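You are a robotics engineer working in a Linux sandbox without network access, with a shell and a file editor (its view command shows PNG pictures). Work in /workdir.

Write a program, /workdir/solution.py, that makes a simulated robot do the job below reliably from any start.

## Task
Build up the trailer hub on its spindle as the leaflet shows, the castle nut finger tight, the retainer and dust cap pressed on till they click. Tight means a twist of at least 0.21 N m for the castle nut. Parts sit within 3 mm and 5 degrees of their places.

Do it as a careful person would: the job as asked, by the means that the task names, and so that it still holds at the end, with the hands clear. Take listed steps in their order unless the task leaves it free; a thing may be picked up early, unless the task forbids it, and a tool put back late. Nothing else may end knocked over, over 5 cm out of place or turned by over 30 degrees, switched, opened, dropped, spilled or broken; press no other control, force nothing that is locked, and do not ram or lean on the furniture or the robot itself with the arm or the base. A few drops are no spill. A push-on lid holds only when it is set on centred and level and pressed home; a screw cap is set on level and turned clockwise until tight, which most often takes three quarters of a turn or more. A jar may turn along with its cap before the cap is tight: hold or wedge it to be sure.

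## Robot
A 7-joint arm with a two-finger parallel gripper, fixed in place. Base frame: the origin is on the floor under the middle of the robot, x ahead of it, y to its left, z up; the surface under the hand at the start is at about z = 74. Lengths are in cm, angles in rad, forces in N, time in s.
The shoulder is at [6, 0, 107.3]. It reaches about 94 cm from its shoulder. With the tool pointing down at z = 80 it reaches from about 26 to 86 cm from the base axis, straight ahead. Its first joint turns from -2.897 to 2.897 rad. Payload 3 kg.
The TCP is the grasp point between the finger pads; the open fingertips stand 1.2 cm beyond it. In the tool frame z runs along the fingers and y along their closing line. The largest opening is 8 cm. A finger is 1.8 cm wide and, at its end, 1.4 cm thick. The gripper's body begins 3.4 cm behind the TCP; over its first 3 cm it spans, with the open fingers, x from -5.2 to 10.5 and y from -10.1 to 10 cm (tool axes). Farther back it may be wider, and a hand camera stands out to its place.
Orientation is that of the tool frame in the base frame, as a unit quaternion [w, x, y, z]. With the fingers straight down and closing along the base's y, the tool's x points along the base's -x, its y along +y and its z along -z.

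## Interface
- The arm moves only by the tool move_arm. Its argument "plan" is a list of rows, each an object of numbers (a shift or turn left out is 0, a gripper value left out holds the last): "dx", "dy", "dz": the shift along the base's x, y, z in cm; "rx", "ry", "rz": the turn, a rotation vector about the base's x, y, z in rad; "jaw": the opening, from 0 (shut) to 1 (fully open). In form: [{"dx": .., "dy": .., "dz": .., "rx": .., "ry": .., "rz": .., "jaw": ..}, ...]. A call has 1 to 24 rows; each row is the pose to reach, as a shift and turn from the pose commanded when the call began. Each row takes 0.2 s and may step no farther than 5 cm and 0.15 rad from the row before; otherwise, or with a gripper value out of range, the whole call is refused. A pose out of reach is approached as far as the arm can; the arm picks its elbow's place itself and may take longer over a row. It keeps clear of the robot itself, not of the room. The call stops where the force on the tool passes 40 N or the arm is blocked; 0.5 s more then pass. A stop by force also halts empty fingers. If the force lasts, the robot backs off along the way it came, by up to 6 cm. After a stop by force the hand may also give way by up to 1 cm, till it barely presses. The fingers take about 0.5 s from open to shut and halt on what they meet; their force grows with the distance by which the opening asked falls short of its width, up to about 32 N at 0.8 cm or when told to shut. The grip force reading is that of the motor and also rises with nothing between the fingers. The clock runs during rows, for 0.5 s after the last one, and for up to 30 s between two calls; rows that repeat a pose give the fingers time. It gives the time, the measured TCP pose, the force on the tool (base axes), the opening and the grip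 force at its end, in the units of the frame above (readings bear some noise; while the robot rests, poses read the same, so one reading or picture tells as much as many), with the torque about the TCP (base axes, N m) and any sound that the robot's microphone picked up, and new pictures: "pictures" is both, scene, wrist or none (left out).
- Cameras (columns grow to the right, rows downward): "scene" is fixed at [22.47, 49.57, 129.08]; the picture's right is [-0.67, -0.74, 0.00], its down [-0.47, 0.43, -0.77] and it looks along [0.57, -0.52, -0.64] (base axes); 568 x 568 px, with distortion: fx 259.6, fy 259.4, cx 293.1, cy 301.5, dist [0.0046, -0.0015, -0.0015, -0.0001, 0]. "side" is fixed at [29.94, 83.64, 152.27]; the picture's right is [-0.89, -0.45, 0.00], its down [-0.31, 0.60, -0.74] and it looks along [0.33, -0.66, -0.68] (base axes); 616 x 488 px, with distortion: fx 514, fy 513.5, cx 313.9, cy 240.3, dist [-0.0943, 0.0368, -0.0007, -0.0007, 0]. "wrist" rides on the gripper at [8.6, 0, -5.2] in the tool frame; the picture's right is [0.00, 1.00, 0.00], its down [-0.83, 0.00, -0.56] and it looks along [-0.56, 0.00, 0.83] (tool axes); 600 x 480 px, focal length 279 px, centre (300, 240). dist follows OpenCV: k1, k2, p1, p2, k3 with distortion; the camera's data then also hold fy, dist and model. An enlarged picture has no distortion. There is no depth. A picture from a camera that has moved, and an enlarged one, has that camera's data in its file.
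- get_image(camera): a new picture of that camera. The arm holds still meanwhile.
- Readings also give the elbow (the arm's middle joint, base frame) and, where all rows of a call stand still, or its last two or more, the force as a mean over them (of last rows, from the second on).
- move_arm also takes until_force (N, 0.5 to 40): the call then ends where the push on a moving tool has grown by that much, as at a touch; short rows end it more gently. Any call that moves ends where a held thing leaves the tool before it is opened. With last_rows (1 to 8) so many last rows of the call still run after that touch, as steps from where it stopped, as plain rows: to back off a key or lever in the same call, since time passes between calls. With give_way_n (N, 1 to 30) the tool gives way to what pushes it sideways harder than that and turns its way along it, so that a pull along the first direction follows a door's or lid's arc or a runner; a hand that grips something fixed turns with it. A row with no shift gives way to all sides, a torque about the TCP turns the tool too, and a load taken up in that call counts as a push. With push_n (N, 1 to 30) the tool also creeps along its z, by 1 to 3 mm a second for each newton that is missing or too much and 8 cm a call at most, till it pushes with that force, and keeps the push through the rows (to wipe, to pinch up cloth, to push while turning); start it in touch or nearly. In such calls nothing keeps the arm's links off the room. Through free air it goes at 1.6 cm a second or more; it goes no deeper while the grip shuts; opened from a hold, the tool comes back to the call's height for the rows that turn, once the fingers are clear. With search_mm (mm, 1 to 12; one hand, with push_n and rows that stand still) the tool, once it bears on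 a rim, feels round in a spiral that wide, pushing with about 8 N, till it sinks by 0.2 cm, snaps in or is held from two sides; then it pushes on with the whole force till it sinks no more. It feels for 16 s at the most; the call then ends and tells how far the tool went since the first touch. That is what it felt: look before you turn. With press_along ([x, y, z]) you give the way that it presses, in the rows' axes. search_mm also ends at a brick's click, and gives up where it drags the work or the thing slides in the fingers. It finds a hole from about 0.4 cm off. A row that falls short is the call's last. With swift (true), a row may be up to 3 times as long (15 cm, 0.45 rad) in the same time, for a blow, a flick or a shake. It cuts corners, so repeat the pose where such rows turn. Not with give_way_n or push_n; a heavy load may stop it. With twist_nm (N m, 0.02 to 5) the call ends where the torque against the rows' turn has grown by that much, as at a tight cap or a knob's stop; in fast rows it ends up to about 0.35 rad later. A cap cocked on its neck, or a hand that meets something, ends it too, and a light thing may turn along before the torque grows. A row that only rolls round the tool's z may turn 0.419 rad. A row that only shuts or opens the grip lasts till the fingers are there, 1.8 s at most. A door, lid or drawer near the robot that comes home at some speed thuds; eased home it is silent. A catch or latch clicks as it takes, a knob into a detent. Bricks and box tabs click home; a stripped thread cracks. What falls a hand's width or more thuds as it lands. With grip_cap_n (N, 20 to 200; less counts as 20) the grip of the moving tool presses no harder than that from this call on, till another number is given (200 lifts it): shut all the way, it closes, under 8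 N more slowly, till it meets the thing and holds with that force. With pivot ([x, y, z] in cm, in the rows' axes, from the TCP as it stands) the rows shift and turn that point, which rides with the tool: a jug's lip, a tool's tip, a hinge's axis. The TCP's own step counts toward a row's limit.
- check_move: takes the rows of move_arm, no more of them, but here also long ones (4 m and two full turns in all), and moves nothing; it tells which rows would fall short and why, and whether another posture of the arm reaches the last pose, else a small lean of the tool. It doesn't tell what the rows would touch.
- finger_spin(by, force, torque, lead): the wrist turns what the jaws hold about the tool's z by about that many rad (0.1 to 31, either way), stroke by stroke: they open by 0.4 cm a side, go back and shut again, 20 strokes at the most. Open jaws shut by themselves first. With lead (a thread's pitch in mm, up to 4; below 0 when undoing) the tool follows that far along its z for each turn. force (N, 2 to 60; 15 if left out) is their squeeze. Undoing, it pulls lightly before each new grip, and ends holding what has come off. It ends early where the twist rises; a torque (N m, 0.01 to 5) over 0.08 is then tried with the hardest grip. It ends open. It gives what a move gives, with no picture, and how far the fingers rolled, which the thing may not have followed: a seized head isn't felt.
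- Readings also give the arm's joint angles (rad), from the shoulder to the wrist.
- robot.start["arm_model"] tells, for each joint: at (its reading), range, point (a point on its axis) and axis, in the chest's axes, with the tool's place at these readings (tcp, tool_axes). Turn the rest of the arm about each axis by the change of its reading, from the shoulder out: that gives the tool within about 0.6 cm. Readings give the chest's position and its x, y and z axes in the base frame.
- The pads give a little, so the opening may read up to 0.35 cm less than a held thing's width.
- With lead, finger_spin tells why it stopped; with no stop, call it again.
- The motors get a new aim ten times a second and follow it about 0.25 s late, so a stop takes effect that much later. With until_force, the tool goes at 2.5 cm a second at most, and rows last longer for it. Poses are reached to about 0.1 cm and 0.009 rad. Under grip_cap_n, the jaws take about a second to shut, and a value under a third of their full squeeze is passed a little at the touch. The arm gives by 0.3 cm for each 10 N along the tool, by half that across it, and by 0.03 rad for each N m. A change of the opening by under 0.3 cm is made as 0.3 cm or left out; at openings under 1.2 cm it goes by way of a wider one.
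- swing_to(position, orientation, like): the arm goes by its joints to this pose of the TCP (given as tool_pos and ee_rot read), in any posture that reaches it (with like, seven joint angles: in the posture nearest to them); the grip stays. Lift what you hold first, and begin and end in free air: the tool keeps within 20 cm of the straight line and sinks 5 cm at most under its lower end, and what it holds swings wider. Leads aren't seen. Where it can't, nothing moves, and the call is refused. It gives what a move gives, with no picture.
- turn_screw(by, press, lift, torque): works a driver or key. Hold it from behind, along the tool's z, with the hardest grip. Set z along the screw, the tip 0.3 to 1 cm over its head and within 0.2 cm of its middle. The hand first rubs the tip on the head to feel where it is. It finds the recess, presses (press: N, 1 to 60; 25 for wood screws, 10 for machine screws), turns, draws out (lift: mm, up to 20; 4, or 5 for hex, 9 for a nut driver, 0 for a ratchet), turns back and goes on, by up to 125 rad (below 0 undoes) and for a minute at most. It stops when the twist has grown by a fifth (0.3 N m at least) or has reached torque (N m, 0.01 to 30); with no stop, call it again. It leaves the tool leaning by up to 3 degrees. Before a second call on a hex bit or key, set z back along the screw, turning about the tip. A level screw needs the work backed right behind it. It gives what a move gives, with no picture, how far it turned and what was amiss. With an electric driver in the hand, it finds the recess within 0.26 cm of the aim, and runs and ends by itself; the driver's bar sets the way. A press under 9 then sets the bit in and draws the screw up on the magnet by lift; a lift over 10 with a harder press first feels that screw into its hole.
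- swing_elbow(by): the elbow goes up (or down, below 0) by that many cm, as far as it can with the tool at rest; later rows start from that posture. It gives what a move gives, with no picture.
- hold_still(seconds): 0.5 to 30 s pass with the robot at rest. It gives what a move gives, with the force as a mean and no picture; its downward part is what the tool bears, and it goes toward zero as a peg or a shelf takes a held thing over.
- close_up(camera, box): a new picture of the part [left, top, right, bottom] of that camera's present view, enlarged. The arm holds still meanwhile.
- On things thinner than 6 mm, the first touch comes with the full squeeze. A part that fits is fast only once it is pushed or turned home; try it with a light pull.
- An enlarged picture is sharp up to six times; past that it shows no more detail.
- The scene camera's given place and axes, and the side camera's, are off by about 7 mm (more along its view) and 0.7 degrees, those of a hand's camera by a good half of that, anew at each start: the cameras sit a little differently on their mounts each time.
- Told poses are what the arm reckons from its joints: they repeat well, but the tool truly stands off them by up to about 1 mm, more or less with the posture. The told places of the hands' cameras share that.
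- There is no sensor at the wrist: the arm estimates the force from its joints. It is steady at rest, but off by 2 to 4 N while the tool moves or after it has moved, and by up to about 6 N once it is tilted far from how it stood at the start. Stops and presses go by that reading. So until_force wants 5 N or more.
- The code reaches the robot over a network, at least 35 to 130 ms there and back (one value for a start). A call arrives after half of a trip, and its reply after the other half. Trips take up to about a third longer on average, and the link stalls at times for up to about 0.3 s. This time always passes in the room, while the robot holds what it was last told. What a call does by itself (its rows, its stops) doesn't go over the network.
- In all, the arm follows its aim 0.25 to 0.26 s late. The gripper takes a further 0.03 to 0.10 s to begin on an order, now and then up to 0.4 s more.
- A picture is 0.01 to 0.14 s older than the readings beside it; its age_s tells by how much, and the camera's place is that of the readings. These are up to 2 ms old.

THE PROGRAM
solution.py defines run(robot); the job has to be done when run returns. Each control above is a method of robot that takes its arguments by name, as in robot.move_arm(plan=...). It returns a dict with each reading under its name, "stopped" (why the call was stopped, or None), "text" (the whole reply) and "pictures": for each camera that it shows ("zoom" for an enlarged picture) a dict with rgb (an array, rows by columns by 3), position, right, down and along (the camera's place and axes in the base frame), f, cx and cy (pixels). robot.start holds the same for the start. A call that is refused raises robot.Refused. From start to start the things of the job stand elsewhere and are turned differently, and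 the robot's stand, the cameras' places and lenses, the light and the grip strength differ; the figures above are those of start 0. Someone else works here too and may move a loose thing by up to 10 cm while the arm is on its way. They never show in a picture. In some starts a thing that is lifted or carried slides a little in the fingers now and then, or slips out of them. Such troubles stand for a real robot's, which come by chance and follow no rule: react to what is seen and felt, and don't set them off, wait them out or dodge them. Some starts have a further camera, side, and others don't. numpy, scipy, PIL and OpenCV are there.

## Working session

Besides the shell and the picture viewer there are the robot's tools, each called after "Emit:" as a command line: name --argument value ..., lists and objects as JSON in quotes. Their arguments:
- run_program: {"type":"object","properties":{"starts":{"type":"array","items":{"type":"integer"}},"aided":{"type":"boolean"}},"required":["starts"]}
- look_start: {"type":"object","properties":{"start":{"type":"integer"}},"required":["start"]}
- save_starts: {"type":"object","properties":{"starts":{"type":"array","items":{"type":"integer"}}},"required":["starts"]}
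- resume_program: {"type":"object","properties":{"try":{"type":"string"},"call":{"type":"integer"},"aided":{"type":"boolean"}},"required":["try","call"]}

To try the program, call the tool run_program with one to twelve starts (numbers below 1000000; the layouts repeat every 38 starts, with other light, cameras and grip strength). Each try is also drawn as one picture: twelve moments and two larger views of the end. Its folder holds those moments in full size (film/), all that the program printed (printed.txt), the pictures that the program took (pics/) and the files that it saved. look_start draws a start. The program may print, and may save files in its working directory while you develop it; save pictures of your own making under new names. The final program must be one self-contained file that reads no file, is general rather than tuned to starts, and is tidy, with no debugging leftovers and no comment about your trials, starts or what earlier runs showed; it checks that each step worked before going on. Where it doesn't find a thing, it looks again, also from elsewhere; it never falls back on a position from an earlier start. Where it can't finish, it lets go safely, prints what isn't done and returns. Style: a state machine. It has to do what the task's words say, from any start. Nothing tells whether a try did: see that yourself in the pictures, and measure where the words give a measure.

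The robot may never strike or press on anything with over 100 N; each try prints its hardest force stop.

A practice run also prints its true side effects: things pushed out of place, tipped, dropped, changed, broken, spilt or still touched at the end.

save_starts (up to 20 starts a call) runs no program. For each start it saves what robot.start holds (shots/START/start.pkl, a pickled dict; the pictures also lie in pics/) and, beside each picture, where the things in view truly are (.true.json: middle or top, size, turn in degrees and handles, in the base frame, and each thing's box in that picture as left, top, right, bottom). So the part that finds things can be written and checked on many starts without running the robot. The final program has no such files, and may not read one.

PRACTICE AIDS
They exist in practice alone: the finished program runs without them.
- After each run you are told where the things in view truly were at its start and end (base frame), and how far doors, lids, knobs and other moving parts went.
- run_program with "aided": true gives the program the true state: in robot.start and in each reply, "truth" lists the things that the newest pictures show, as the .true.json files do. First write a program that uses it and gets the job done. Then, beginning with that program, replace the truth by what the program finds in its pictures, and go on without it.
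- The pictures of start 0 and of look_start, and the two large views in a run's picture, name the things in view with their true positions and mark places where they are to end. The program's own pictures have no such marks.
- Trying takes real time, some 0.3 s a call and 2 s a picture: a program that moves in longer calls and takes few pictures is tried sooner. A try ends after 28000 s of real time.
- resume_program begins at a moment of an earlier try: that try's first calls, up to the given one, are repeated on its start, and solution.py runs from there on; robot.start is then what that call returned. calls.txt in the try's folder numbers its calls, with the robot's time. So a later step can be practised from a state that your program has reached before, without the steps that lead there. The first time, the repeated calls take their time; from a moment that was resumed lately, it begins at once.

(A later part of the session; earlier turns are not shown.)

```bash
cd /workdir && wc -l src/*.py dev/*.py && cat src/a_vision.py
```

```text
   385 src/a_vision.py
   145 src/b_arm.py
   155 src/c_plan.py
   372 src/d_job.py
    61 dev/base.py
    12 dev/build.py
    52 dev/fit1.py
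    35 dev/fit2.py
    47 dev/geo.py
    93 dev/hook.py
    38 dev/lab.py
    12 dev/mont.py
     1 dev/o_lenient.py
    19 dev/o_noise.py
    13 dev/o_t.py
  1057 dev/prog.py
    23 dev/show.py
    16 dev/summ.py
     7 dev/t.py
    27 dev/t_bias.py
    22 dev/t_plan.py
    27 dev/t_rings.py
    38 dev/t_spot.py
    11 dev/x_lib.py
  2668 total
"""Builds up the trailer hub on its spindle in the leaflet's order.

The hand camera is calibrated on the spindle. Each part is then found on the bench, gripped,
measured in the fingers, fitted, and measured once more in its place. Lengths are in cm.
"""
from dataclasses import dataclass, field
from itertools import product

import cv2
import numpy as np
from scipy.optimize import least_squares
from scipy.spatial.transform import Rotation

BENCH = 74.0
SHOULDER = np.array([6.0, 0.0, 107.3])
ALONG, ACROSS, UP = np.eye(3)
DOWN = np.diag([-1.0, 1.0, -1.0])        # the tool's axes with the fingers straight down


def turn(vector):
    return Rotation.from_rotvec(vector).as_matrix()


def unit(vector):
    return vector / np.maximum(np.linalg.norm(vector, axis=-1, keepdims=True), 1e-9)


def heading(angle):
    return np.array([np.cos(angle), np.sin(angle), 0.0])


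def at_height(point, z):
    return np.r_[point[:2], z]


def lean_of(axis):
    """The rotation vector that tips the vertical onto this axis."""
    side = np.cross(UP, axis)
    return unit(side) * np.arctan2(np.linalg.norm(side), axis[2])


def level_distance(a, b):
    return np.linalg.norm((a - b)[..., :2], axis=-1)


def wrap(angle, period=2 * np.pi):
    return (angle + period / 2) % period - period / 2


def ramp(x, low, high):
    return np.clip((x - low) / (high - low), 0, 1)


def span(reach, step):
    count = int(np.ceil(reach / step))
    return np.arange(-count, count + 1) * step


def lattice(*lines):
    """All sums of one vector out of each (direction, reach, step) line."""
    points = np.zeros((1, 3))
    for direction, reach, step in lines:
        points = (points[:, None] + span(reach, step)[:, None] * direction).reshape(-1, 3)
    return points


def level_grid(reach, step):
    return lattice((ALONG, reach, step), (ACROSS, reach, step))


# ---------------------------------------------------------------- shapes

def ring(radius, z, x=0.0, y=0.0, count=64):
    """Points and tangents along a level circle."""
    a = (np.arange(count) + 0.5) * 2 * np.pi / count
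    return (np.c_[x + radius * np.cos(a), y + radius * np.sin(a), np.full(count, z)],
            np.c_[-np.sin(a), np.cos(a), np.zeros(count)])


def line(start, end, count):
    start, end = np.array(start, float), np.array(end, float)
    share = (np.arange(count)[:, None] + 0.5) / count
    return start + share * (end - start), np.tile(unit(end - start), (count, 1))


def outline(corners, z, count):
    return [line([*a, z], [*b, z], count) for a, b in zip(corners, np.roll(corners, -1, 0))]


def lathe(*profile):
    """The inside test of a solid of revolution with this (radius, z) profile."""
    cell = 0.025
    grid = np.zeros((600, 300), np.uint8)
    cv2.fillPoly(grid, [np.round(np.array(profile) / cell).astype(np.int32) + [0, 4]], 1)
    grid = cv2.erode(grid, np.ones((5, 5), np.uint8)) > 0

    def inside(p):
        row = np.clip(p[..., 2] / cell + 4.5, 0, 599).astype(int)
        return grid[row, np.minimum(np.hypot(p[..., 0], p[..., 1]) / cell + 0.5, 299).astype(int)]
    return inside


class Shape:
    """Edges that show in a picture, and the solid that hides some of them."""

    def __init__(self, edges, inside, radius, height, period=0.0):
        self.points, self.tangents = (np.vstack(column) for column in zip(*edges))
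        self.inside, self.radius, self.height = inside, radius, height
        self.period = period            # of its turn about the axis; 0 for a round thing


def round_shape(rings, profile):
    radius, height = np.max(profile, axis=0)
    return Shape([ring(*r) for r in rings], lathe(*profile), radius, height)


def nut_shape():
    """A hexagon with a bore, and a small block standing over each flat."""
    normals = np.array([heading(k * np.pi / 3)[:2] for k in range(6)])
    corners = np.array([1.648 * heading((k + 0.5) * np.pi / 3)[:2] for k in range(6)])
    edges = outline(corners, 0.0, 14) + outline(corners, 1.292, 8) + [ring(0.966, z, count=32) for z in (0, 1.292)]
    edges += [line([*corner, 0], [*corner, 1.292], 10) for corner in corners]
    for normal in normals:
        side = 0.316 * np.array([-normal[1], normal[0]])
        for middle in (0.985 * normal, 1.263 * normal):
            edges += [line([*(middle - side), 1.766], [*(middle + side), 1.766], 4)]
            edges += [line([*end, 1.35], [*end, 1.72], 2) for end in (middle - side, middle + side)]

    def inside(p):
        out, z = (p[..., :2] @ normals.T).max(-1), p[..., 2]
        square = (p[..., :2] ** 2).sum(-1)
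        body = (out < 1.4) & (square > 1.0) & (z > 0.03) & (z < 1.26)
        return body | (out > 1.0) & (out < 1.245) & (square - out ** 2 < 0.088) & (z > 1.2) & (z < 1.745)
    return Shape(edges, inside, 1.65, 1.8, np.pi / 3)


def spindle_shape(with_plate):
    shaft = lathe((0, 3.8), (1.6, 3.8), (1.6, 4.5), (1.25, 4.7), (1.25, 11.3), (0.95, 11.7),
                  (0.95, 12.93), (0.78, 13.11), (0, 13.11))
    edges = [ring(0.777, 13.11), ring(0.943, 12.935), ring(1.25, 11.31), ring(1.6, 4.5)]
    edges += [ring(0.5, 0.81, x, y, 20) for x, y in product((-3.6, 3.6), (-5.6, 5.6))]
    if with_plate:
        edges += outline(np.array([(5, 7), (-5, 7), (-5, -7), (5, -7)]), 0.5, 40)

    def inside(p):
        return shaft(p) | (np.abs(p[..., :2]).max(-1) < 2.5) & (p[..., 2] < 3.8)
    return Shape(edges, inside, 8.6, 13.11, np.pi)


SPINDLE, SPINDLE_AND_PLATE = spindle_shape(False), spindle_shape(True)
SEAL = round_shape([(2.287, 0.836), (2.226, 0.897), (1.724, 0.897), (1.622, 0.795), (2.284, 0.046), (1.644, 0.085)],
                   [(1.63, 0), (2.3, 0), (2.3, 0.9), (1.63, 0.9)])
BEARING_BORE = [(1.418, 1.497), (1.27, 1.345), (1.317, 0.077)]
NARROW_END_UP = round_shape([*BEARING_BORE, (1.87, 1.4), (1.73, 1.496), (1.905, 1.23), (2.17, 0.116)],
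                            [(1.28, 0), (2.2, 0), (2.2, 0.2), (1.88, 1.4), (1.76, 1.5), (1.42, 1.5), (1.28, 1.35)])
WIDE_END_UP = round_shape([*BEARING_BORE, (2.187, 1.376), (2.093, 1.493), (1.868, 0.092)],
                          [(1.28, 0), (1.88, 0), (2.2, 1.3), (2.2, 1.4), (2.09, 1.5), (1.42, 1.5), (1.28, 1.35)])
HUB = round_shape([(2.85, 7.956), (2.786, 8.0), (2.485, 8.0), (2.392, 7.866), (6.189, 2.036)],
                  [(2.4, 0), (3.0, 0), (3.0, 1.2), (6.2, 1.2), (6.2, 2.0), (2.85, 2.0), (2.85, 8.0), (2.4, 8.0)])
WASHER = round_shape([(1.893, 0.263), (1.843, 0.3), (1.038, 0.3), (0.975, 0.24), (1.877, 0.03), (0.994, 0.03)],
                     [(0.98, 0), (1.9, 0), (1.9, 0.3), (0.98, 0.3)])
NUT = nut_shape()
RETAINER = round_shape([(1.626, 0.995), (1.58, 1.04), (0.637, 1.04), (0.587, 0.99), (0.597, 0.63), (1.625, 0.05)],
                       [(1.3, 0), (1.63, 0), (1.63, 1.04), (0.6, 1.04), (0.6, 0.63), (1.3, 0.63)])
CAP = round_shape([(2.206, 3.255), (2.304, 3.005), (2.55, 0.952), (2.55, 0.75), (2.295, 0.95)],
                  [(0, 0), (2.3, 0), (2.3, 0.75), (2.56, 0.75), (2.56, 0.95), (2.3, 0.95), (2.3, 3.0),
                   (2.2, 3.26), (0, 3.3)])


@dataclass
class Pose:
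    """Where a shape stands: the middle of its foot, its axes, and how well the picture agreed."""
    foot: np.ndarray
    axes: np.ndarray = field(default_factory=lambda: np.eye(3))
    match: float = 0.0

    @property
    def tilt(self):
        return np.arccos(np.clip(self.axes[2, 2], -1, 1))

    @property
    def yaw(self):
        return np.arctan2(self.axes[1, 0], self.axes[0, 0])

    def place(self, points):
        return self.foot + points @ self.axes.T

    def local(self, points):
        return (points - self.foot) @ np.linalg.inv(self.axes).T

    def moved(self, move, height):
        """Shifted by move[:3], and turned by move[3:] about the point at that height on its axis."""
        axes = turn(move[3:]) @ self.axes
        return Pose(self.place(height * UP) + move[:3] - height * axes[:, 2], axes)


# ---------------------------------------------------------------- pictures

class View:
    """One picture of the hand camera. mount is the camera's shift and turn off its told place."""

    def __init__(self, picture, mount):
        self.rgb, self.f, self.mount = picture["rgb"], picture["f"], mount
        self.centre = np.array([picture["cx"], picture["cy"]]) - 0.5
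        u, _, vt = np.linalg.svd(np.array([picture["right"], picture["down"], picture["along"]], float).T)
        self.told = np.array(picture["position"], float), u @ vt
        self.size = np.array(self.rgb.shape[1::-1])
        self.tone = cv2.GaussianBlur(np.sqrt(self.rgb.astype(np.float32) / 255), (0, 0), 1.1)

    def camera(self, mount=None):
        mount = self.mount if mount is None else mount
        origin, axes = self.told
        return origin + axes @ mount[:3], axes @ turn(mount[3:])

    def project(self, points, mount=None):
        origin, axes = self.camera(mount)
        p = (points - origin) @ axes
        return self.centre + self.f * p[..., :2] / np.maximum(p[..., 2:], 1e-3)

    def scale(self, point):
        """Pixels per cm at that point."""
        origin, axes = self.camera()
        return self.f / max((point - origin) @ axes[:, 2], 1.0)

    def holds(self, pixels, border=3):
        return ((pixels > border) & (pixels < self.size - 1 - border)).all(-1)

    def visible(self, shape, pose, hiders=()):
        """Points and tangents of the shape's edges that this camera can see."""
        points = pose.place(shape.points)
        steps = np.r_[np.arange(0.1, 3, 0.08), np.arange(3, 15, 0.2)]
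        rays = points[:, None] + steps[:, None] * unit(self.camera()[0] - points)[:, None]
        seen = self.holds(self.project(points))
        for inside, where in [(shape.inside, pose), *hiders]:
            seen &= ~inside(where.local(rays)).any(1)
        return shape.points[seen], shape.tangents[seen]

    def normals(self, pose, points, tangents):
        pixels = self.project(pose.place(points))
        along = unit(self.project(pose.place(points + 0.01 * tangents)) - pixels)
        return pixels, along[:, ::-1] * [1, -1]

    def edges(self, pixels, normals, reach):
        """For each pixel the offset along its normal to a nearby edge, and whether there is one."""
        offsets = span(reach + 1, 0.5)
        profile = 0
        for side in (-1.5, 0, 1.5):
            at = pixels[:, None] + side * normals[:, None, ::-1] * [1, -1] + offsets[:, None] * normals[:, None]
            profile = profile + cv2.remap(self.tone, at.astype(np.float32), None, cv2.INTER_LINEAR,
                                          borderMode=cv2.BORDER_REPLICATE) / 3
        slope = np.linalg.norm(profile[:, 2:] - profile[:, :-2], axis=2)
        before, here, after, offsets = slope[:, :-2], slope[:, 1:-1], slope[:, 2:], offsets[2:-2]
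        peaks = (here >= before) & (here >= after) & (here > 0.006)
        score = peaks * np.sqrt(here) * np.exp(-(offsets / reach) ** 2)
        best = np.arange(len(pixels)), score.argmax(1)
        bend = np.minimum(before[best] - 2 * here[best] + after[best], -1e-6)
        return offsets[best[1]] + 0.25 * (before[best] - after[best]) / bend, peaks[best]

    def edge_maps(self, blur):
        """How clearly an edge runs through each pixel, for each of 12 directions of its normal."""
        tone = cv2.GaussianBlur(self.tone, (0, 0), blur)
        gx, gy = (cv2.Sobel(tone, cv2.CV_32F, *order, scale=blur / 8) for order in ((1, 0), (0, 1)))
        xx, yy, xy = (gx * gx).sum(2), (gy * gy).sum(2), (gx * gy).sum(2)
        maps = []
        for a in np.arange(12) * np.pi / 12:
            across = np.maximum(xx * np.cos(a) ** 2 + yy * np.sin(a) ** 2 + xy * np.sin(2 * a), 0)
            edge = np.maximum(np.sqrt(across) - 2 * np.sqrt(np.maximum(xx + yy - across, 0)), 0)
            maps.append(edge / (edge + 0.02))
        return np.array(maps, np.float32)

    def colours(self):
        """How much each pixel looks like each material, judged against the bench's own green."""
        log = np.log(cv2.GaussianBlur(self.rgb.astype(np.float32), (0, 0), 0.7) + 8)
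        bench = log[..., 1] - log[..., ::2].max(-1) > 0.06
        log = log - np.median(log[bench] if bench.any() else log[0], axis=0)
        red, blue, light = log[..., 0] - log[..., 1], log[..., 2] - log[..., 1], log[..., 1]
        dark = ramp(-light, 0.45, 0.7) * ramp(-red, -0.35, -0.25)
        green = ramp(-np.hypot(red, blue), -0.13, -0.06)
        return {"green": green * (1 - dark), "dark": dark, "other": 1 - green,
                "red": ramp(red, 0.33, 0.5) * ramp(blue, -0.2, -0.1),
                "blue": ramp(blue - red, 0.3, 0.7),
                "brass": ramp(-blue, 0.3, 0.45) * ramp(red, 0.15, 0.3),
                "wood": ramp(red - blue, 0.2, 0.35) * ramp(red, 0.15, 0.3),
                "steel": ramp(red, 0.07, 0.14) * ramp(-red, -0.45, -0.35) * ramp(blue, -0.05, 0.05) * (1 - dark)}

    def sample(self, image, points):
        """The image's values at a grid of points in the room."""
        return cv2.remap(image.astype(np.float32), self.project(points).astype(np.float32), None, cv2.INTER_LINEAR)


def search(view, shape, pose, shifts, turns=((0, 0, 0),), hiders=(), blur=2.0):
    """Of all these shifts and turns of the pose, the one whose edges the picture shows best."""
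    maps, best = view.edge_maps(blur), Pose(pose.foot, pose.axes)
    for rotation in turns:
        trial = pose.moved(np.r_[0, 0, 0, rotation], shape.height / 2)
        points, tangents = view.visible(shape, trial, hiders)
        if len(points) < 20:
            continue
        normals = view.normals(trial, points, tangents)[1]
        bins = np.round(np.arctan2(normals[:, 1], normals[:, 0]) * 12 / np.pi).astype(int) % 12
        pixels = np.clip(view.project(trial.place(points) + shifts[:, None]) + 0.5, 0, view.size - 1).astype(int)
        scores = maps[bins, pixels[..., 1], pixels[..., 0]].mean(1)
        if scores.max() > best.match:
            best = Pose(trial.foot + shifts[scores.argmax()], trial.axes, scores.max())
    return best


def refine(view, shape, pose, ways, hiders=(), reaches=(6, 4, 3, 2.5, 2, 2)):
    """Fits the pose to the edges in the view. ways has a row for each way in which it may move."""
    x = np.zeros(len(ways))

    def pose_at(x):
        return pose.moved(x @ ways, shape.height / 2)

    def misfit(x):
        return ((view.project(pose_at(x).place(points[found])) - targets[found]) * normals[found]).sum(1)

    for reach in reaches:
        points, tangents = view.visible(shape, pose_at(x), hiders)
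        if len(points) < 20:
            return Pose(pose.foot, pose.axes)
        pixels, normals = view.normals(pose_at(x), points, tangents)
        offsets, found = view.edges(pixels, normals, reach)
        targets = pixels + offsets[:, None] * normals
        for _ in range(3):
            error = misfit(x)
            slopes = np.array([misfit(x + 1e-3 * step) - error for step in np.eye(len(x))]).T / 1e-3
            weighted = slopes.T * (0.5 / (1 + (error / (0.35 * reach)) ** 2))
            x = x - np.linalg.solve(weighted @ slopes + np.eye(len(x)), weighted @ error + x)
    result = pose_at(x)
    tolerance = max(1.2, 0.028 * view.scale(result.foot))
    result.match = (np.abs(misfit(x)) < tolerance).sum() / max(len(points), 40)
    return result


def freedom(x=0.0, y=0.0, z=0.0, rx=0.0, ry=0.0, rz=0.0, axes=np.eye(3)):
    """Ways for refine: shifts along and turns about the given axes, each of the size to be expected."""
    rows = np.diag([x, y, z, rx, ry, rz]) @ np.kron(np.eye(2), axes.T)
    return rows[np.abs(rows).sum(1) > 0]


# Each look is a list of bands round a thing's axis: material, height, inner and outer radius,
# and the shares of that material between which the band goes from unlike to like the thing.
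LOOKS = {
    "spindle": [("dark", 0.8, 2.0, 5.2, 0.2, 1.0), ("green", 0.8, 8.5, 9.5, 0.1, 1.0)],
    "seal": [("red", 0.7, 1.7, 2.2, 0.1, 0.9), ("red", 0.5, 0, 0.8, 1.0, 0.0), ("green", 0.4, 3.2, 3.8, 0.0, 0.9)],
    "bearing": [("other", 1.5, 1.45, 1.95, 0.4, 1.0), ("other", 1.5, 0, 0.9, 1.3, 0.2),
                ("red", 1.2, 1.4, 2.2, 0.6, 0.1), ("green", 0.7, 3.2, 3.8, 0.3, 0.95)],
    "hub": [("steel", 2.0, 3.0, 5.8, 0.2, 0.9), ("green", 1.5, 7.2, 8.2, 0.2, 0.8)],
    "washer": [("brass", 1.5, 1.1, 1.7, 0.1, 1.0), ("green", 0.5, 5.5, 6.5, 0.1, 0.8)],
    "nut": [("dark", 0.9, 0, 1.5, 0.2, 0.95), ("green", 0.9, 2.8, 3.4, 0.3, 0.95)],
    "retainer": [("blue", 0.7, 0.7, 1.55, 0.1, 0.95), ("green", 0.5, 2.5, 3.1, 0.0, 0.9)],
    "cap": [("steel", 3.3, 0, 1.9, 0.4, 1.0), ("green", 2.5, 3.9, 4.6, 0.3, 0.95)],
}
CELL = 0.25
FINGER_ROW = 335                         # the open fingers cover the wide picture below this row


class BenchMap:
    """A wide picture laid out on a level grid at the bench's height."""

    def __init__(self, view):
        origin, axes = view.camera()
        middle, side = origin + axes[:, 2] * (BENCH - origin[2]) / axes[2, 2], span(55.0, CELL)
        self.grid = np.stack(np.broadcast_arrays(middle[0] + side[:, None], middle[1] + side, BENCH), -1)
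        pixels = view.project(self.grid)
        self.seen = view.holds(pixels) & (pixels[..., 1] < FINGER_ROW)
        self.view, self.colours = view, view.colours()

    def share(self, material, z, inner, outer):
        """For each cell, the share of that material in a band round it."""
        radius = np.hypot(*np.meshgrid(span(outer, CELL), span(outer, CELL)))
        band = ((radius >= inner) & (radius <= outer)).astype(np.float32)
        return cv2.filter2D(self.view.sample(self.colours[material], self.grid + z * UP), -1, band / band.sum())

    def places(self, look, allowed=True, count=3):
        """The places that resemble the look most, as (score, foot)."""
        score = np.prod([ramp(self.share(*band[:4]), *band[4:]) for band in LOOKS[look]], axis=0)
        score = cv2.GaussianBlur(score * (self.seen & allowed), (0, 0), 1.5)
        found = []
        while len(found) < count and score.max() > 0.15:
            foot = self.grid.reshape(-1, 3)[score.argmax()]
            found.append((score.max(), foot))
            score[level_distance(self.grid, foot) < LOOKS[look][-1][3]] = 0
        return found
```

```bash
cd /workdir && cat src/b_arm.py src/c_plan.py
```

```text
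# ---------------------------------------------------------------- arm and camera

ROLL_MIDDLE, ROLL_REACH = 0.78, 2.6      # the yaws that the wrist allows, counted from the arm's bearing
TIP = 1.2                                # the fingertips stand this far beyond the TCP


class Interrupted(Exception):
    """A move through free air didn't get to its end."""


def bearing(point):
    return np.arctan2(point[..., 1], point[..., 0] - SHOULDER[0])


def tool_axes(yaw, tilt=0.0):
    """The fingers point down; a tilt above 0 lowers the camera's side of the hand."""
    return turn(yaw * UP) @ turn(-tilt * ACROSS) @ DOWN


def attitude(position, axes):
    """The tool's lean about x and y and its yaw, the yaw counted the way the wrist gets there."""
    lean = lean_of(-axes[:, 2])
    across = turn(-lean) @ axes[:, 1]
    middle = bearing(position) + ROLL_MIDDLE
    return lean + UP * (middle + wrap(np.arctan2(-across[0], across[1]) - middle))


def axes_of(attitude):
    return turn(attitude * [1, 1, 0]) @ tool_axes(attitude[2])


class Arm:
    """Moves the tool to poses in the base frame and keeps the newest readings."""

    def __init__(self, robot):
        self.robot = robot
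        self.read(robot.start)

    def read(self, reply, aim=None):
        """Takes in a reply. aim is the commanded position and attitude, if the call ran as planned.
        Rows count from the commanded pose, so that is followed here, evened out against the readings."""
        self.position, self.opening = np.array(reply["tool_pos"], float), reply["opening"]
        self.axes = Rotation.from_quat(np.roll(reply["ee_rot"], -1)).as_matrix()
        reached = np.r_[self.position, attitude(self.position, self.axes)]
        if aim is None or reply["stopped"] or np.abs(reached - aim).max() > 0.35:
            self.aim, self.readings = reached, 1
        else:
            self.readings = min(self.readings + 1, 5)
            self.aim = aim + (reached - aim) / self.readings
        return reply

    @property
    def pose(self):
        return Pose(self.position, self.axes)

    def jaws(self, opening):
        self.read(self.robot.move_arm(plan=[{"jaw": float(np.clip(opening / 8, 0, 1))}]), self.aim)

    def push(self, force, rows=8):
        """Presses along the fingers, giving way to the sides. Tells whether something was heard."""
        return bool(self.read(self.robot.move_arm(plan=[{}] * rows, push_n=force, give_way_n=3)).get("heard"))

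    def follow(self, aims, **options):
        """Runs through these positions and attitudes in one call. Tells what stopped it, or None."""
        plan = []
        for aim in aims:
            rotation = Rotation.from_matrix(axes_of(aim[3:]) @ axes_of(self.aim[3:]).T).as_rotvec()
            row = np.r_[aim[:3] - self.aim[:3], rotation]
            plan.append(dict(zip(("dx", "dy", "dz", "rx", "ry", "rz"), map(float, row))))
        return self.read(self.robot.move_arm(plan=plan, **options), aims[-1])["stopped"]

    def move(self, position, axes=None, step=4.5, settle=0, **options):
        """Goes straight to the pose. Tells what stopped it on the way, or None."""
        goal = np.r_[position, attitude(position, axes_of(self.aim[3:]) if axes is None else axes)]
        for _ in range(12):
            way = goal - self.aim
            count = int(max(np.linalg.norm(way[:3]) / step, (np.linalg.norm(way[3:5]) + abs(way[5])) / 0.14)) + 1
            aims = [self.aim + way * k / count for k in range(1, count + 1)]
            if count <= 20:
                return self.follow(aims + [goal] * settle, **options)
            stopped = self.follow(aims[:20], **options)
            if stopped:
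                return stopped
        return "the arm doesn't get on"

    def go(self, position, axes=None, **options):
        stopped = self.move(position, axes, **options)
        if stopped or np.linalg.norm(self.position - position) > 1.0:
            raise Interrupted(stopped or "the pose is out of reach")

    def rise(self, height):
        if self.position[2] < height - 0.5:
            self.go(at_height(self.aim, height), step=3.0)

    def travel(self, position, axes, height):
        """Goes to the pose, crossing the bench no lower than that height."""
        self.rise(height)
        if position[2] < height - 0.5:
            self.go(at_height(position, height), axes)
        self.go(position, axes, settle=2)

    def feel_down(self, position, axes=None, force=6.0, step=0.25):
        """Goes down slowly till it touches something. Tells how far above the goal it ended."""
        self.move(position, axes, step, until_force=force)
        return self.position[2] - position[2]


class Eye:
    """The hand camera."""

    def __init__(self, arm):
        self.arm, self.mount = arm, np.zeros(6)
        self.first_pose, self.first = arm.pose, self.wide()

    def wide(self):
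        return View(self.arm.robot.get_image(camera="wrist")["pictures"]["wrist"], self.mount)

    def close(self, shape, pose, margin):
        """An enlarged picture of the shape and that many cm round it."""
        points = self.first_pose.place(self.arm.pose.local(pose.place(shape.points)))
        pixels, size = self.first.project(points), self.first.size
        extent = np.ptp(pixels, axis=0) + 2 * margin * self.first.scale(points.mean(0))
        box = np.round(size * np.clip((extent / size).max(), 1 / 6, 0.9) / 20) * 20
        box = np.round(size * box[0] / size[0])
        corner = np.clip(np.round((pixels.min(0) + pixels.max(0) - box) / 2), 0, size - box)
        reply = self.arm.robot.close_up(camera="wrist", box=[int(v) for v in (*corner, *(corner + box))])
        return View(reply["pictures"]["zoom"], self.mount)

    def calibrate(self, sightings):
        """Sets the camera's mount so that all sightings, each (view, points, pixels), show one spindle,
        and gives that spindle."""
        def spindle_at(x):
            return Pose(at_height(x[6:8], BENCH), turn(x[8] * UP))

        def misfit(x):
            errors = [(view.project(spindle_at(x).place(points), x[:6]) - pixels).ravel() / np.sqrt(len(points))
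                      for view, _, points, pixels in sightings]
            return np.concatenate([*errors, x[:3] / 0.4, x[3:6] / 0.007])

        last = sightings[-1][1]
        x = least_squares(misfit, np.r_[self.mount, last.foot[:2], last.yaw], x_scale="jac").x
        self.mount[:] = x[:6]
        return spindle_at(x)


# ---------------------------------------------------------------- the parts and the room for the hand

@dataclass(eq=False)
class Part:
    name: str
    look: str
    shape: Shape
    width: float                         # between the fingers
    grip: float                          # height of the TCP over its foot
    seat: float                          # height of its foot over the bench once it is fitted
    touch: float                         # and where it first bears when it is lowered
    fitting: str = "slip"                # "slip", "screw" or "press"
    squash: float = 0.0                  # a soft part is squeezed by just this much

    def columns(self, foot):
        """Upright cylinders (x, y, radius, top) that enclose the part."""
        sizes = [(self.shape.radius, self.shape.height)]
        if self.shape is HUB:
            sizes = [(6.2, 2.0), (5.4, 5.0), (2.85, 8.0)]
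        elif self.shape is WASHER:
            sizes = [(4.6, 0.3)]
        return [(*foot[:2], radius, foot[2] + height) for radius, height in sizes]


PARTS = [Part("grease seal", "seal", SEAL, 4.6, 1.35, 3.8, 3.8, squash=1.1),
         Part("inner bearing", "bearing", NARROW_END_UP, 4.4, 1.35, 4.7, 4.7),
         Part("wheel hub", "hub", HUB, 5.7, 6.8, 4.35, 4.35),
         Part("outer bearing", "bearing", WIDE_END_UP, 4.4, 1.8, 10.2, 10.2),
         Part("spindle washer", "washer", WASHER, 3.8, 0.95, 11.7, 11.7),
         Part("castle nut", "nut", NUT, 2.9, 1.8, 12.0, 13.0, "screw"),
         Part("nut retainer", "retainer", RETAINER, 3.3, 1.35, 13.5, 13.8, "press"),
         Part("dust cap", "cap", CAP, 4.7, 2.5, 11.75, 12.2, "press")]
WHEEL_HUB = PARTS[2]
REST_HEIGHT = 1.6                        # of the wooden rail that the washer lies on
ARM_LENGTH = 71.94                       # from the shoulder to the wrist, stretched
LEAFLET_SLOPE = np.radians(28)


def box_points(x, y, z, spacing=1.6):
    sides = [np.linspace(low, high, int(np.ceil((high - low) / spacing)) + 1) for low, high in (x, y, z)]
    return np.array(list(product(*sides)))


HAND_BODY = np.vstack([box_points((-5.2, 3.2), (-10.1, 10.1), (-3.4, -3.4)),
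                       box_points((-5.2, 3.2), (-10.1, 10.1), (-11, -5.9), 2.9),
                       box_points((4.8, 11.5), (-3.5, 3.5), (-3.4, -3.4)),
                       box_points((6, 12), (-3.5, 3.5), (-11, -5.9), 3.0)])


def finger_points(opening):
    inner = opening / 2
    finger = np.vstack([box_points((-0.9, 0.9), (inner, inner + 1.5), (-1.0, TIP), 2.2),
                        box_points((-1.0, 1.0), (inner, inner + 3.2), (-2.2, -2.2), 2.0)])
    return np.vstack([finger, finger * [1, -1, 1]])


def wrist_of(positions, axes):
    """Where the wrist's middle is for each pose of the tool."""
    along = axes[:, :, 2]
    knuckle = positions - 20.7 * along
    out = knuckle - SHOULDER
    return knuckle - 8.8 * unit(out - (out * along).sum(1, keepdims=True) * along)


def within_reach(positions, axes):
    roll = np.arctan2(-axes[:, 0, 1], axes[:, 1, 1]) - bearing(positions)
    stretch = np.linalg.norm(wrist_of(positions, axes) - SHOULDER, axis=1)
    return (np.abs(wrap(roll - ROLL_MIDDLE)) < ROLL_REACH) & (stretch < ARM_LENGTH - 0.2)


def room_for_hand(positions, axes, opening, columns, leaflet):
    """For each pose of the tool, the least distance of hand and forearm from the things on the bench."""
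    tool_points = np.vstack([finger_points(opening), HAND_BODY, np.outer([-13, -18, -23], UP)])
    wrist = wrist_of(positions, axes)
    back = unit(SHOULDER - wrist)
    left = unit(np.cross(axes[:, :, 2], back))
    forearm = [wrist + along * back + side * left for along in (0, 5, 10, 15, 20) for side in (-0.5, 3.5, 7.5)]
    points = np.concatenate([positions[:, None] + np.einsum("nij,kj->nki", axes, tool_points),
                             np.stack(forearm, 1)], 1).astype(np.float32)
    radii = np.r_[np.zeros(len(tool_points) - 3), np.full(3, 5.0), np.full(len(forearm), 5.3)]
    ahead, aside, above = np.moveaxis(leaflet.local(points), -1, 0)
    gaps = np.maximum(above * np.sin(LEAFLET_SLOPE) - ahead * np.cos(LEAFLET_SLOPE), np.abs(aside) - 30)
    body = slice(len(finger_points(opening)), None)
    gaps[:, body] = np.minimum(gaps[:, body], above[:, body] + 0.5)
    for x, y, radius, top in columns:
        out, over = np.hypot(points[..., 0] - x, points[..., 1] - y) - radius, points[..., 2] - top
        gaps = np.minimum(gaps, np.where((out > 0) & (over > 0), np.hypot(out, over), np.maximum(out, over)))
    return (gaps - radii).min(1)


@dataclass
class Grasp:
    yaw: float
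    tilt: float
    shift: np.ndarray                    # of the TCP from the part's foot
    opening: float
    room: float
    cost: float

    @property
    def axes(self):
        return tool_axes(self.yaw, self.tilt)


def crowding(room):
    """What it costs to pass things this closely."""
    return 2 * np.maximum(2 - room, 0) + 12 * np.maximum(0.7 - room, 0)


def plan_grasp(part, pose, columns, leaflet):
    """The grasp that reaches the part with room to spare and the least tilt, or None."""
    on_rest = part.shape is WASHER and pose.foot[2] > BENCH + REST_HEIGHT - 0.4
    period = np.pi if on_rest else part.shape.period
    facing = pose.yaw + (np.pi / 2 if part.shape is NUT else 0) if period else bearing(pose.foot)
    yaws, tilts, shorts = np.array(list(product(facing + np.arange(24) * np.pi / 12,
                                                (0, 0.12, 0.22, 0.33, -0.12, -0.22, -0.33, -0.44, -0.55, -0.66, -0.75),
                                                (0, 0.4, 0.8, 1.2)))).T
    askew = np.abs(wrap(yaws - facing, period)) if period else 0 * yaws
    axes = np.array([tool_axes(yaw, tilt) for yaw, tilt in zip(yaws, tilts)])
    lowest = TIP * np.cos(tilts) + 0.9 * np.abs(np.sin(tilts)) + (0.05 if part.shape is WASHER else 0.15)
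    ahead = np.c_[np.cos(yaws), np.sin(yaws), 0 * yaws]
    shifts = -(shorts * np.sign(tilts))[:, None] * ahead
    shifts[:, 2] = part.grip if on_rest else np.maximum(part.grip, lowest)
    able = within_reach(pose.foot + shifts, axes) & ((shorts == 0) | (tilts != 0)) & ((askew < 0.3) | (not on_rest))
    if not able.any():
        return None
    opening = min(part.width + 2.0, 8.0)
    room = np.full(len(yaws), -99.0)
    room[able] = room_for_hand(pose.foot + shifts[able], axes[able], opening, columns, leaflet)
    cost = (crowding(room) + 2 * (tilts != 0) + 4 * np.abs(tilts) + 3 * shorts + 5 * askew
            + 0.3 * np.abs(wrap(yaws - bearing(pose.foot))))
    best = cost.argmin()
    return Grasp(yaws[best], tilts[best], shifts[best], opening, room[best], cost[best])


def plan_set_down(part, hand, held, chart, columns, leaflet):
    """The tool's position and axes that stand the held part level on a free spot within easy reach, or None."""
    radius = np.linalg.norm((chart.grid - SHOULDER)[..., :2], axis=-1)
    free = (chart.share("green", 0, 0, part.shape.radius + 3) > 0.97) & chart.seen & (radius > 42) & (radius < 72)
    spots = chart.grid[::10, ::10][free[::10, ::10]]
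    if not len(spots):
        return None
    gaps = [level_distance(spots, np.array([x, y, 0])) - size - part.shape.radius - (11 if top > BENCH + 4 else 5)
            for x, y, size, top in columns]
    gaps.append(-leaflet.local(spots)[:, 0] - part.shape.radius - 12)
    spot_costs = 0.05 * level_distance(spots, hand.foot) + np.maximum(-np.min(gaps, axis=0), 0)
    level = turn(-lean_of(hand.axes @ held.axes[:, 2])) @ hand.axes
    chosen, spins = np.array(list(product(np.argsort(spot_costs)[:30], np.arange(-6, 6)))).T
    axes = np.array([turn(spin * np.pi / 6 * UP) @ level for spin in spins])
    positions = spots[chosen] - axes @ held.foot
    cost = (spot_costs[chosen] + 0.1 * np.abs(spins) + 99 * ~within_reach(positions, axes)
            + crowding(room_for_hand(positions, axes, part.width + 2, columns, leaflet)))
    return (positions[cost.argmin()], axes[cost.argmin()]) if cost.min() < 99 else None
```

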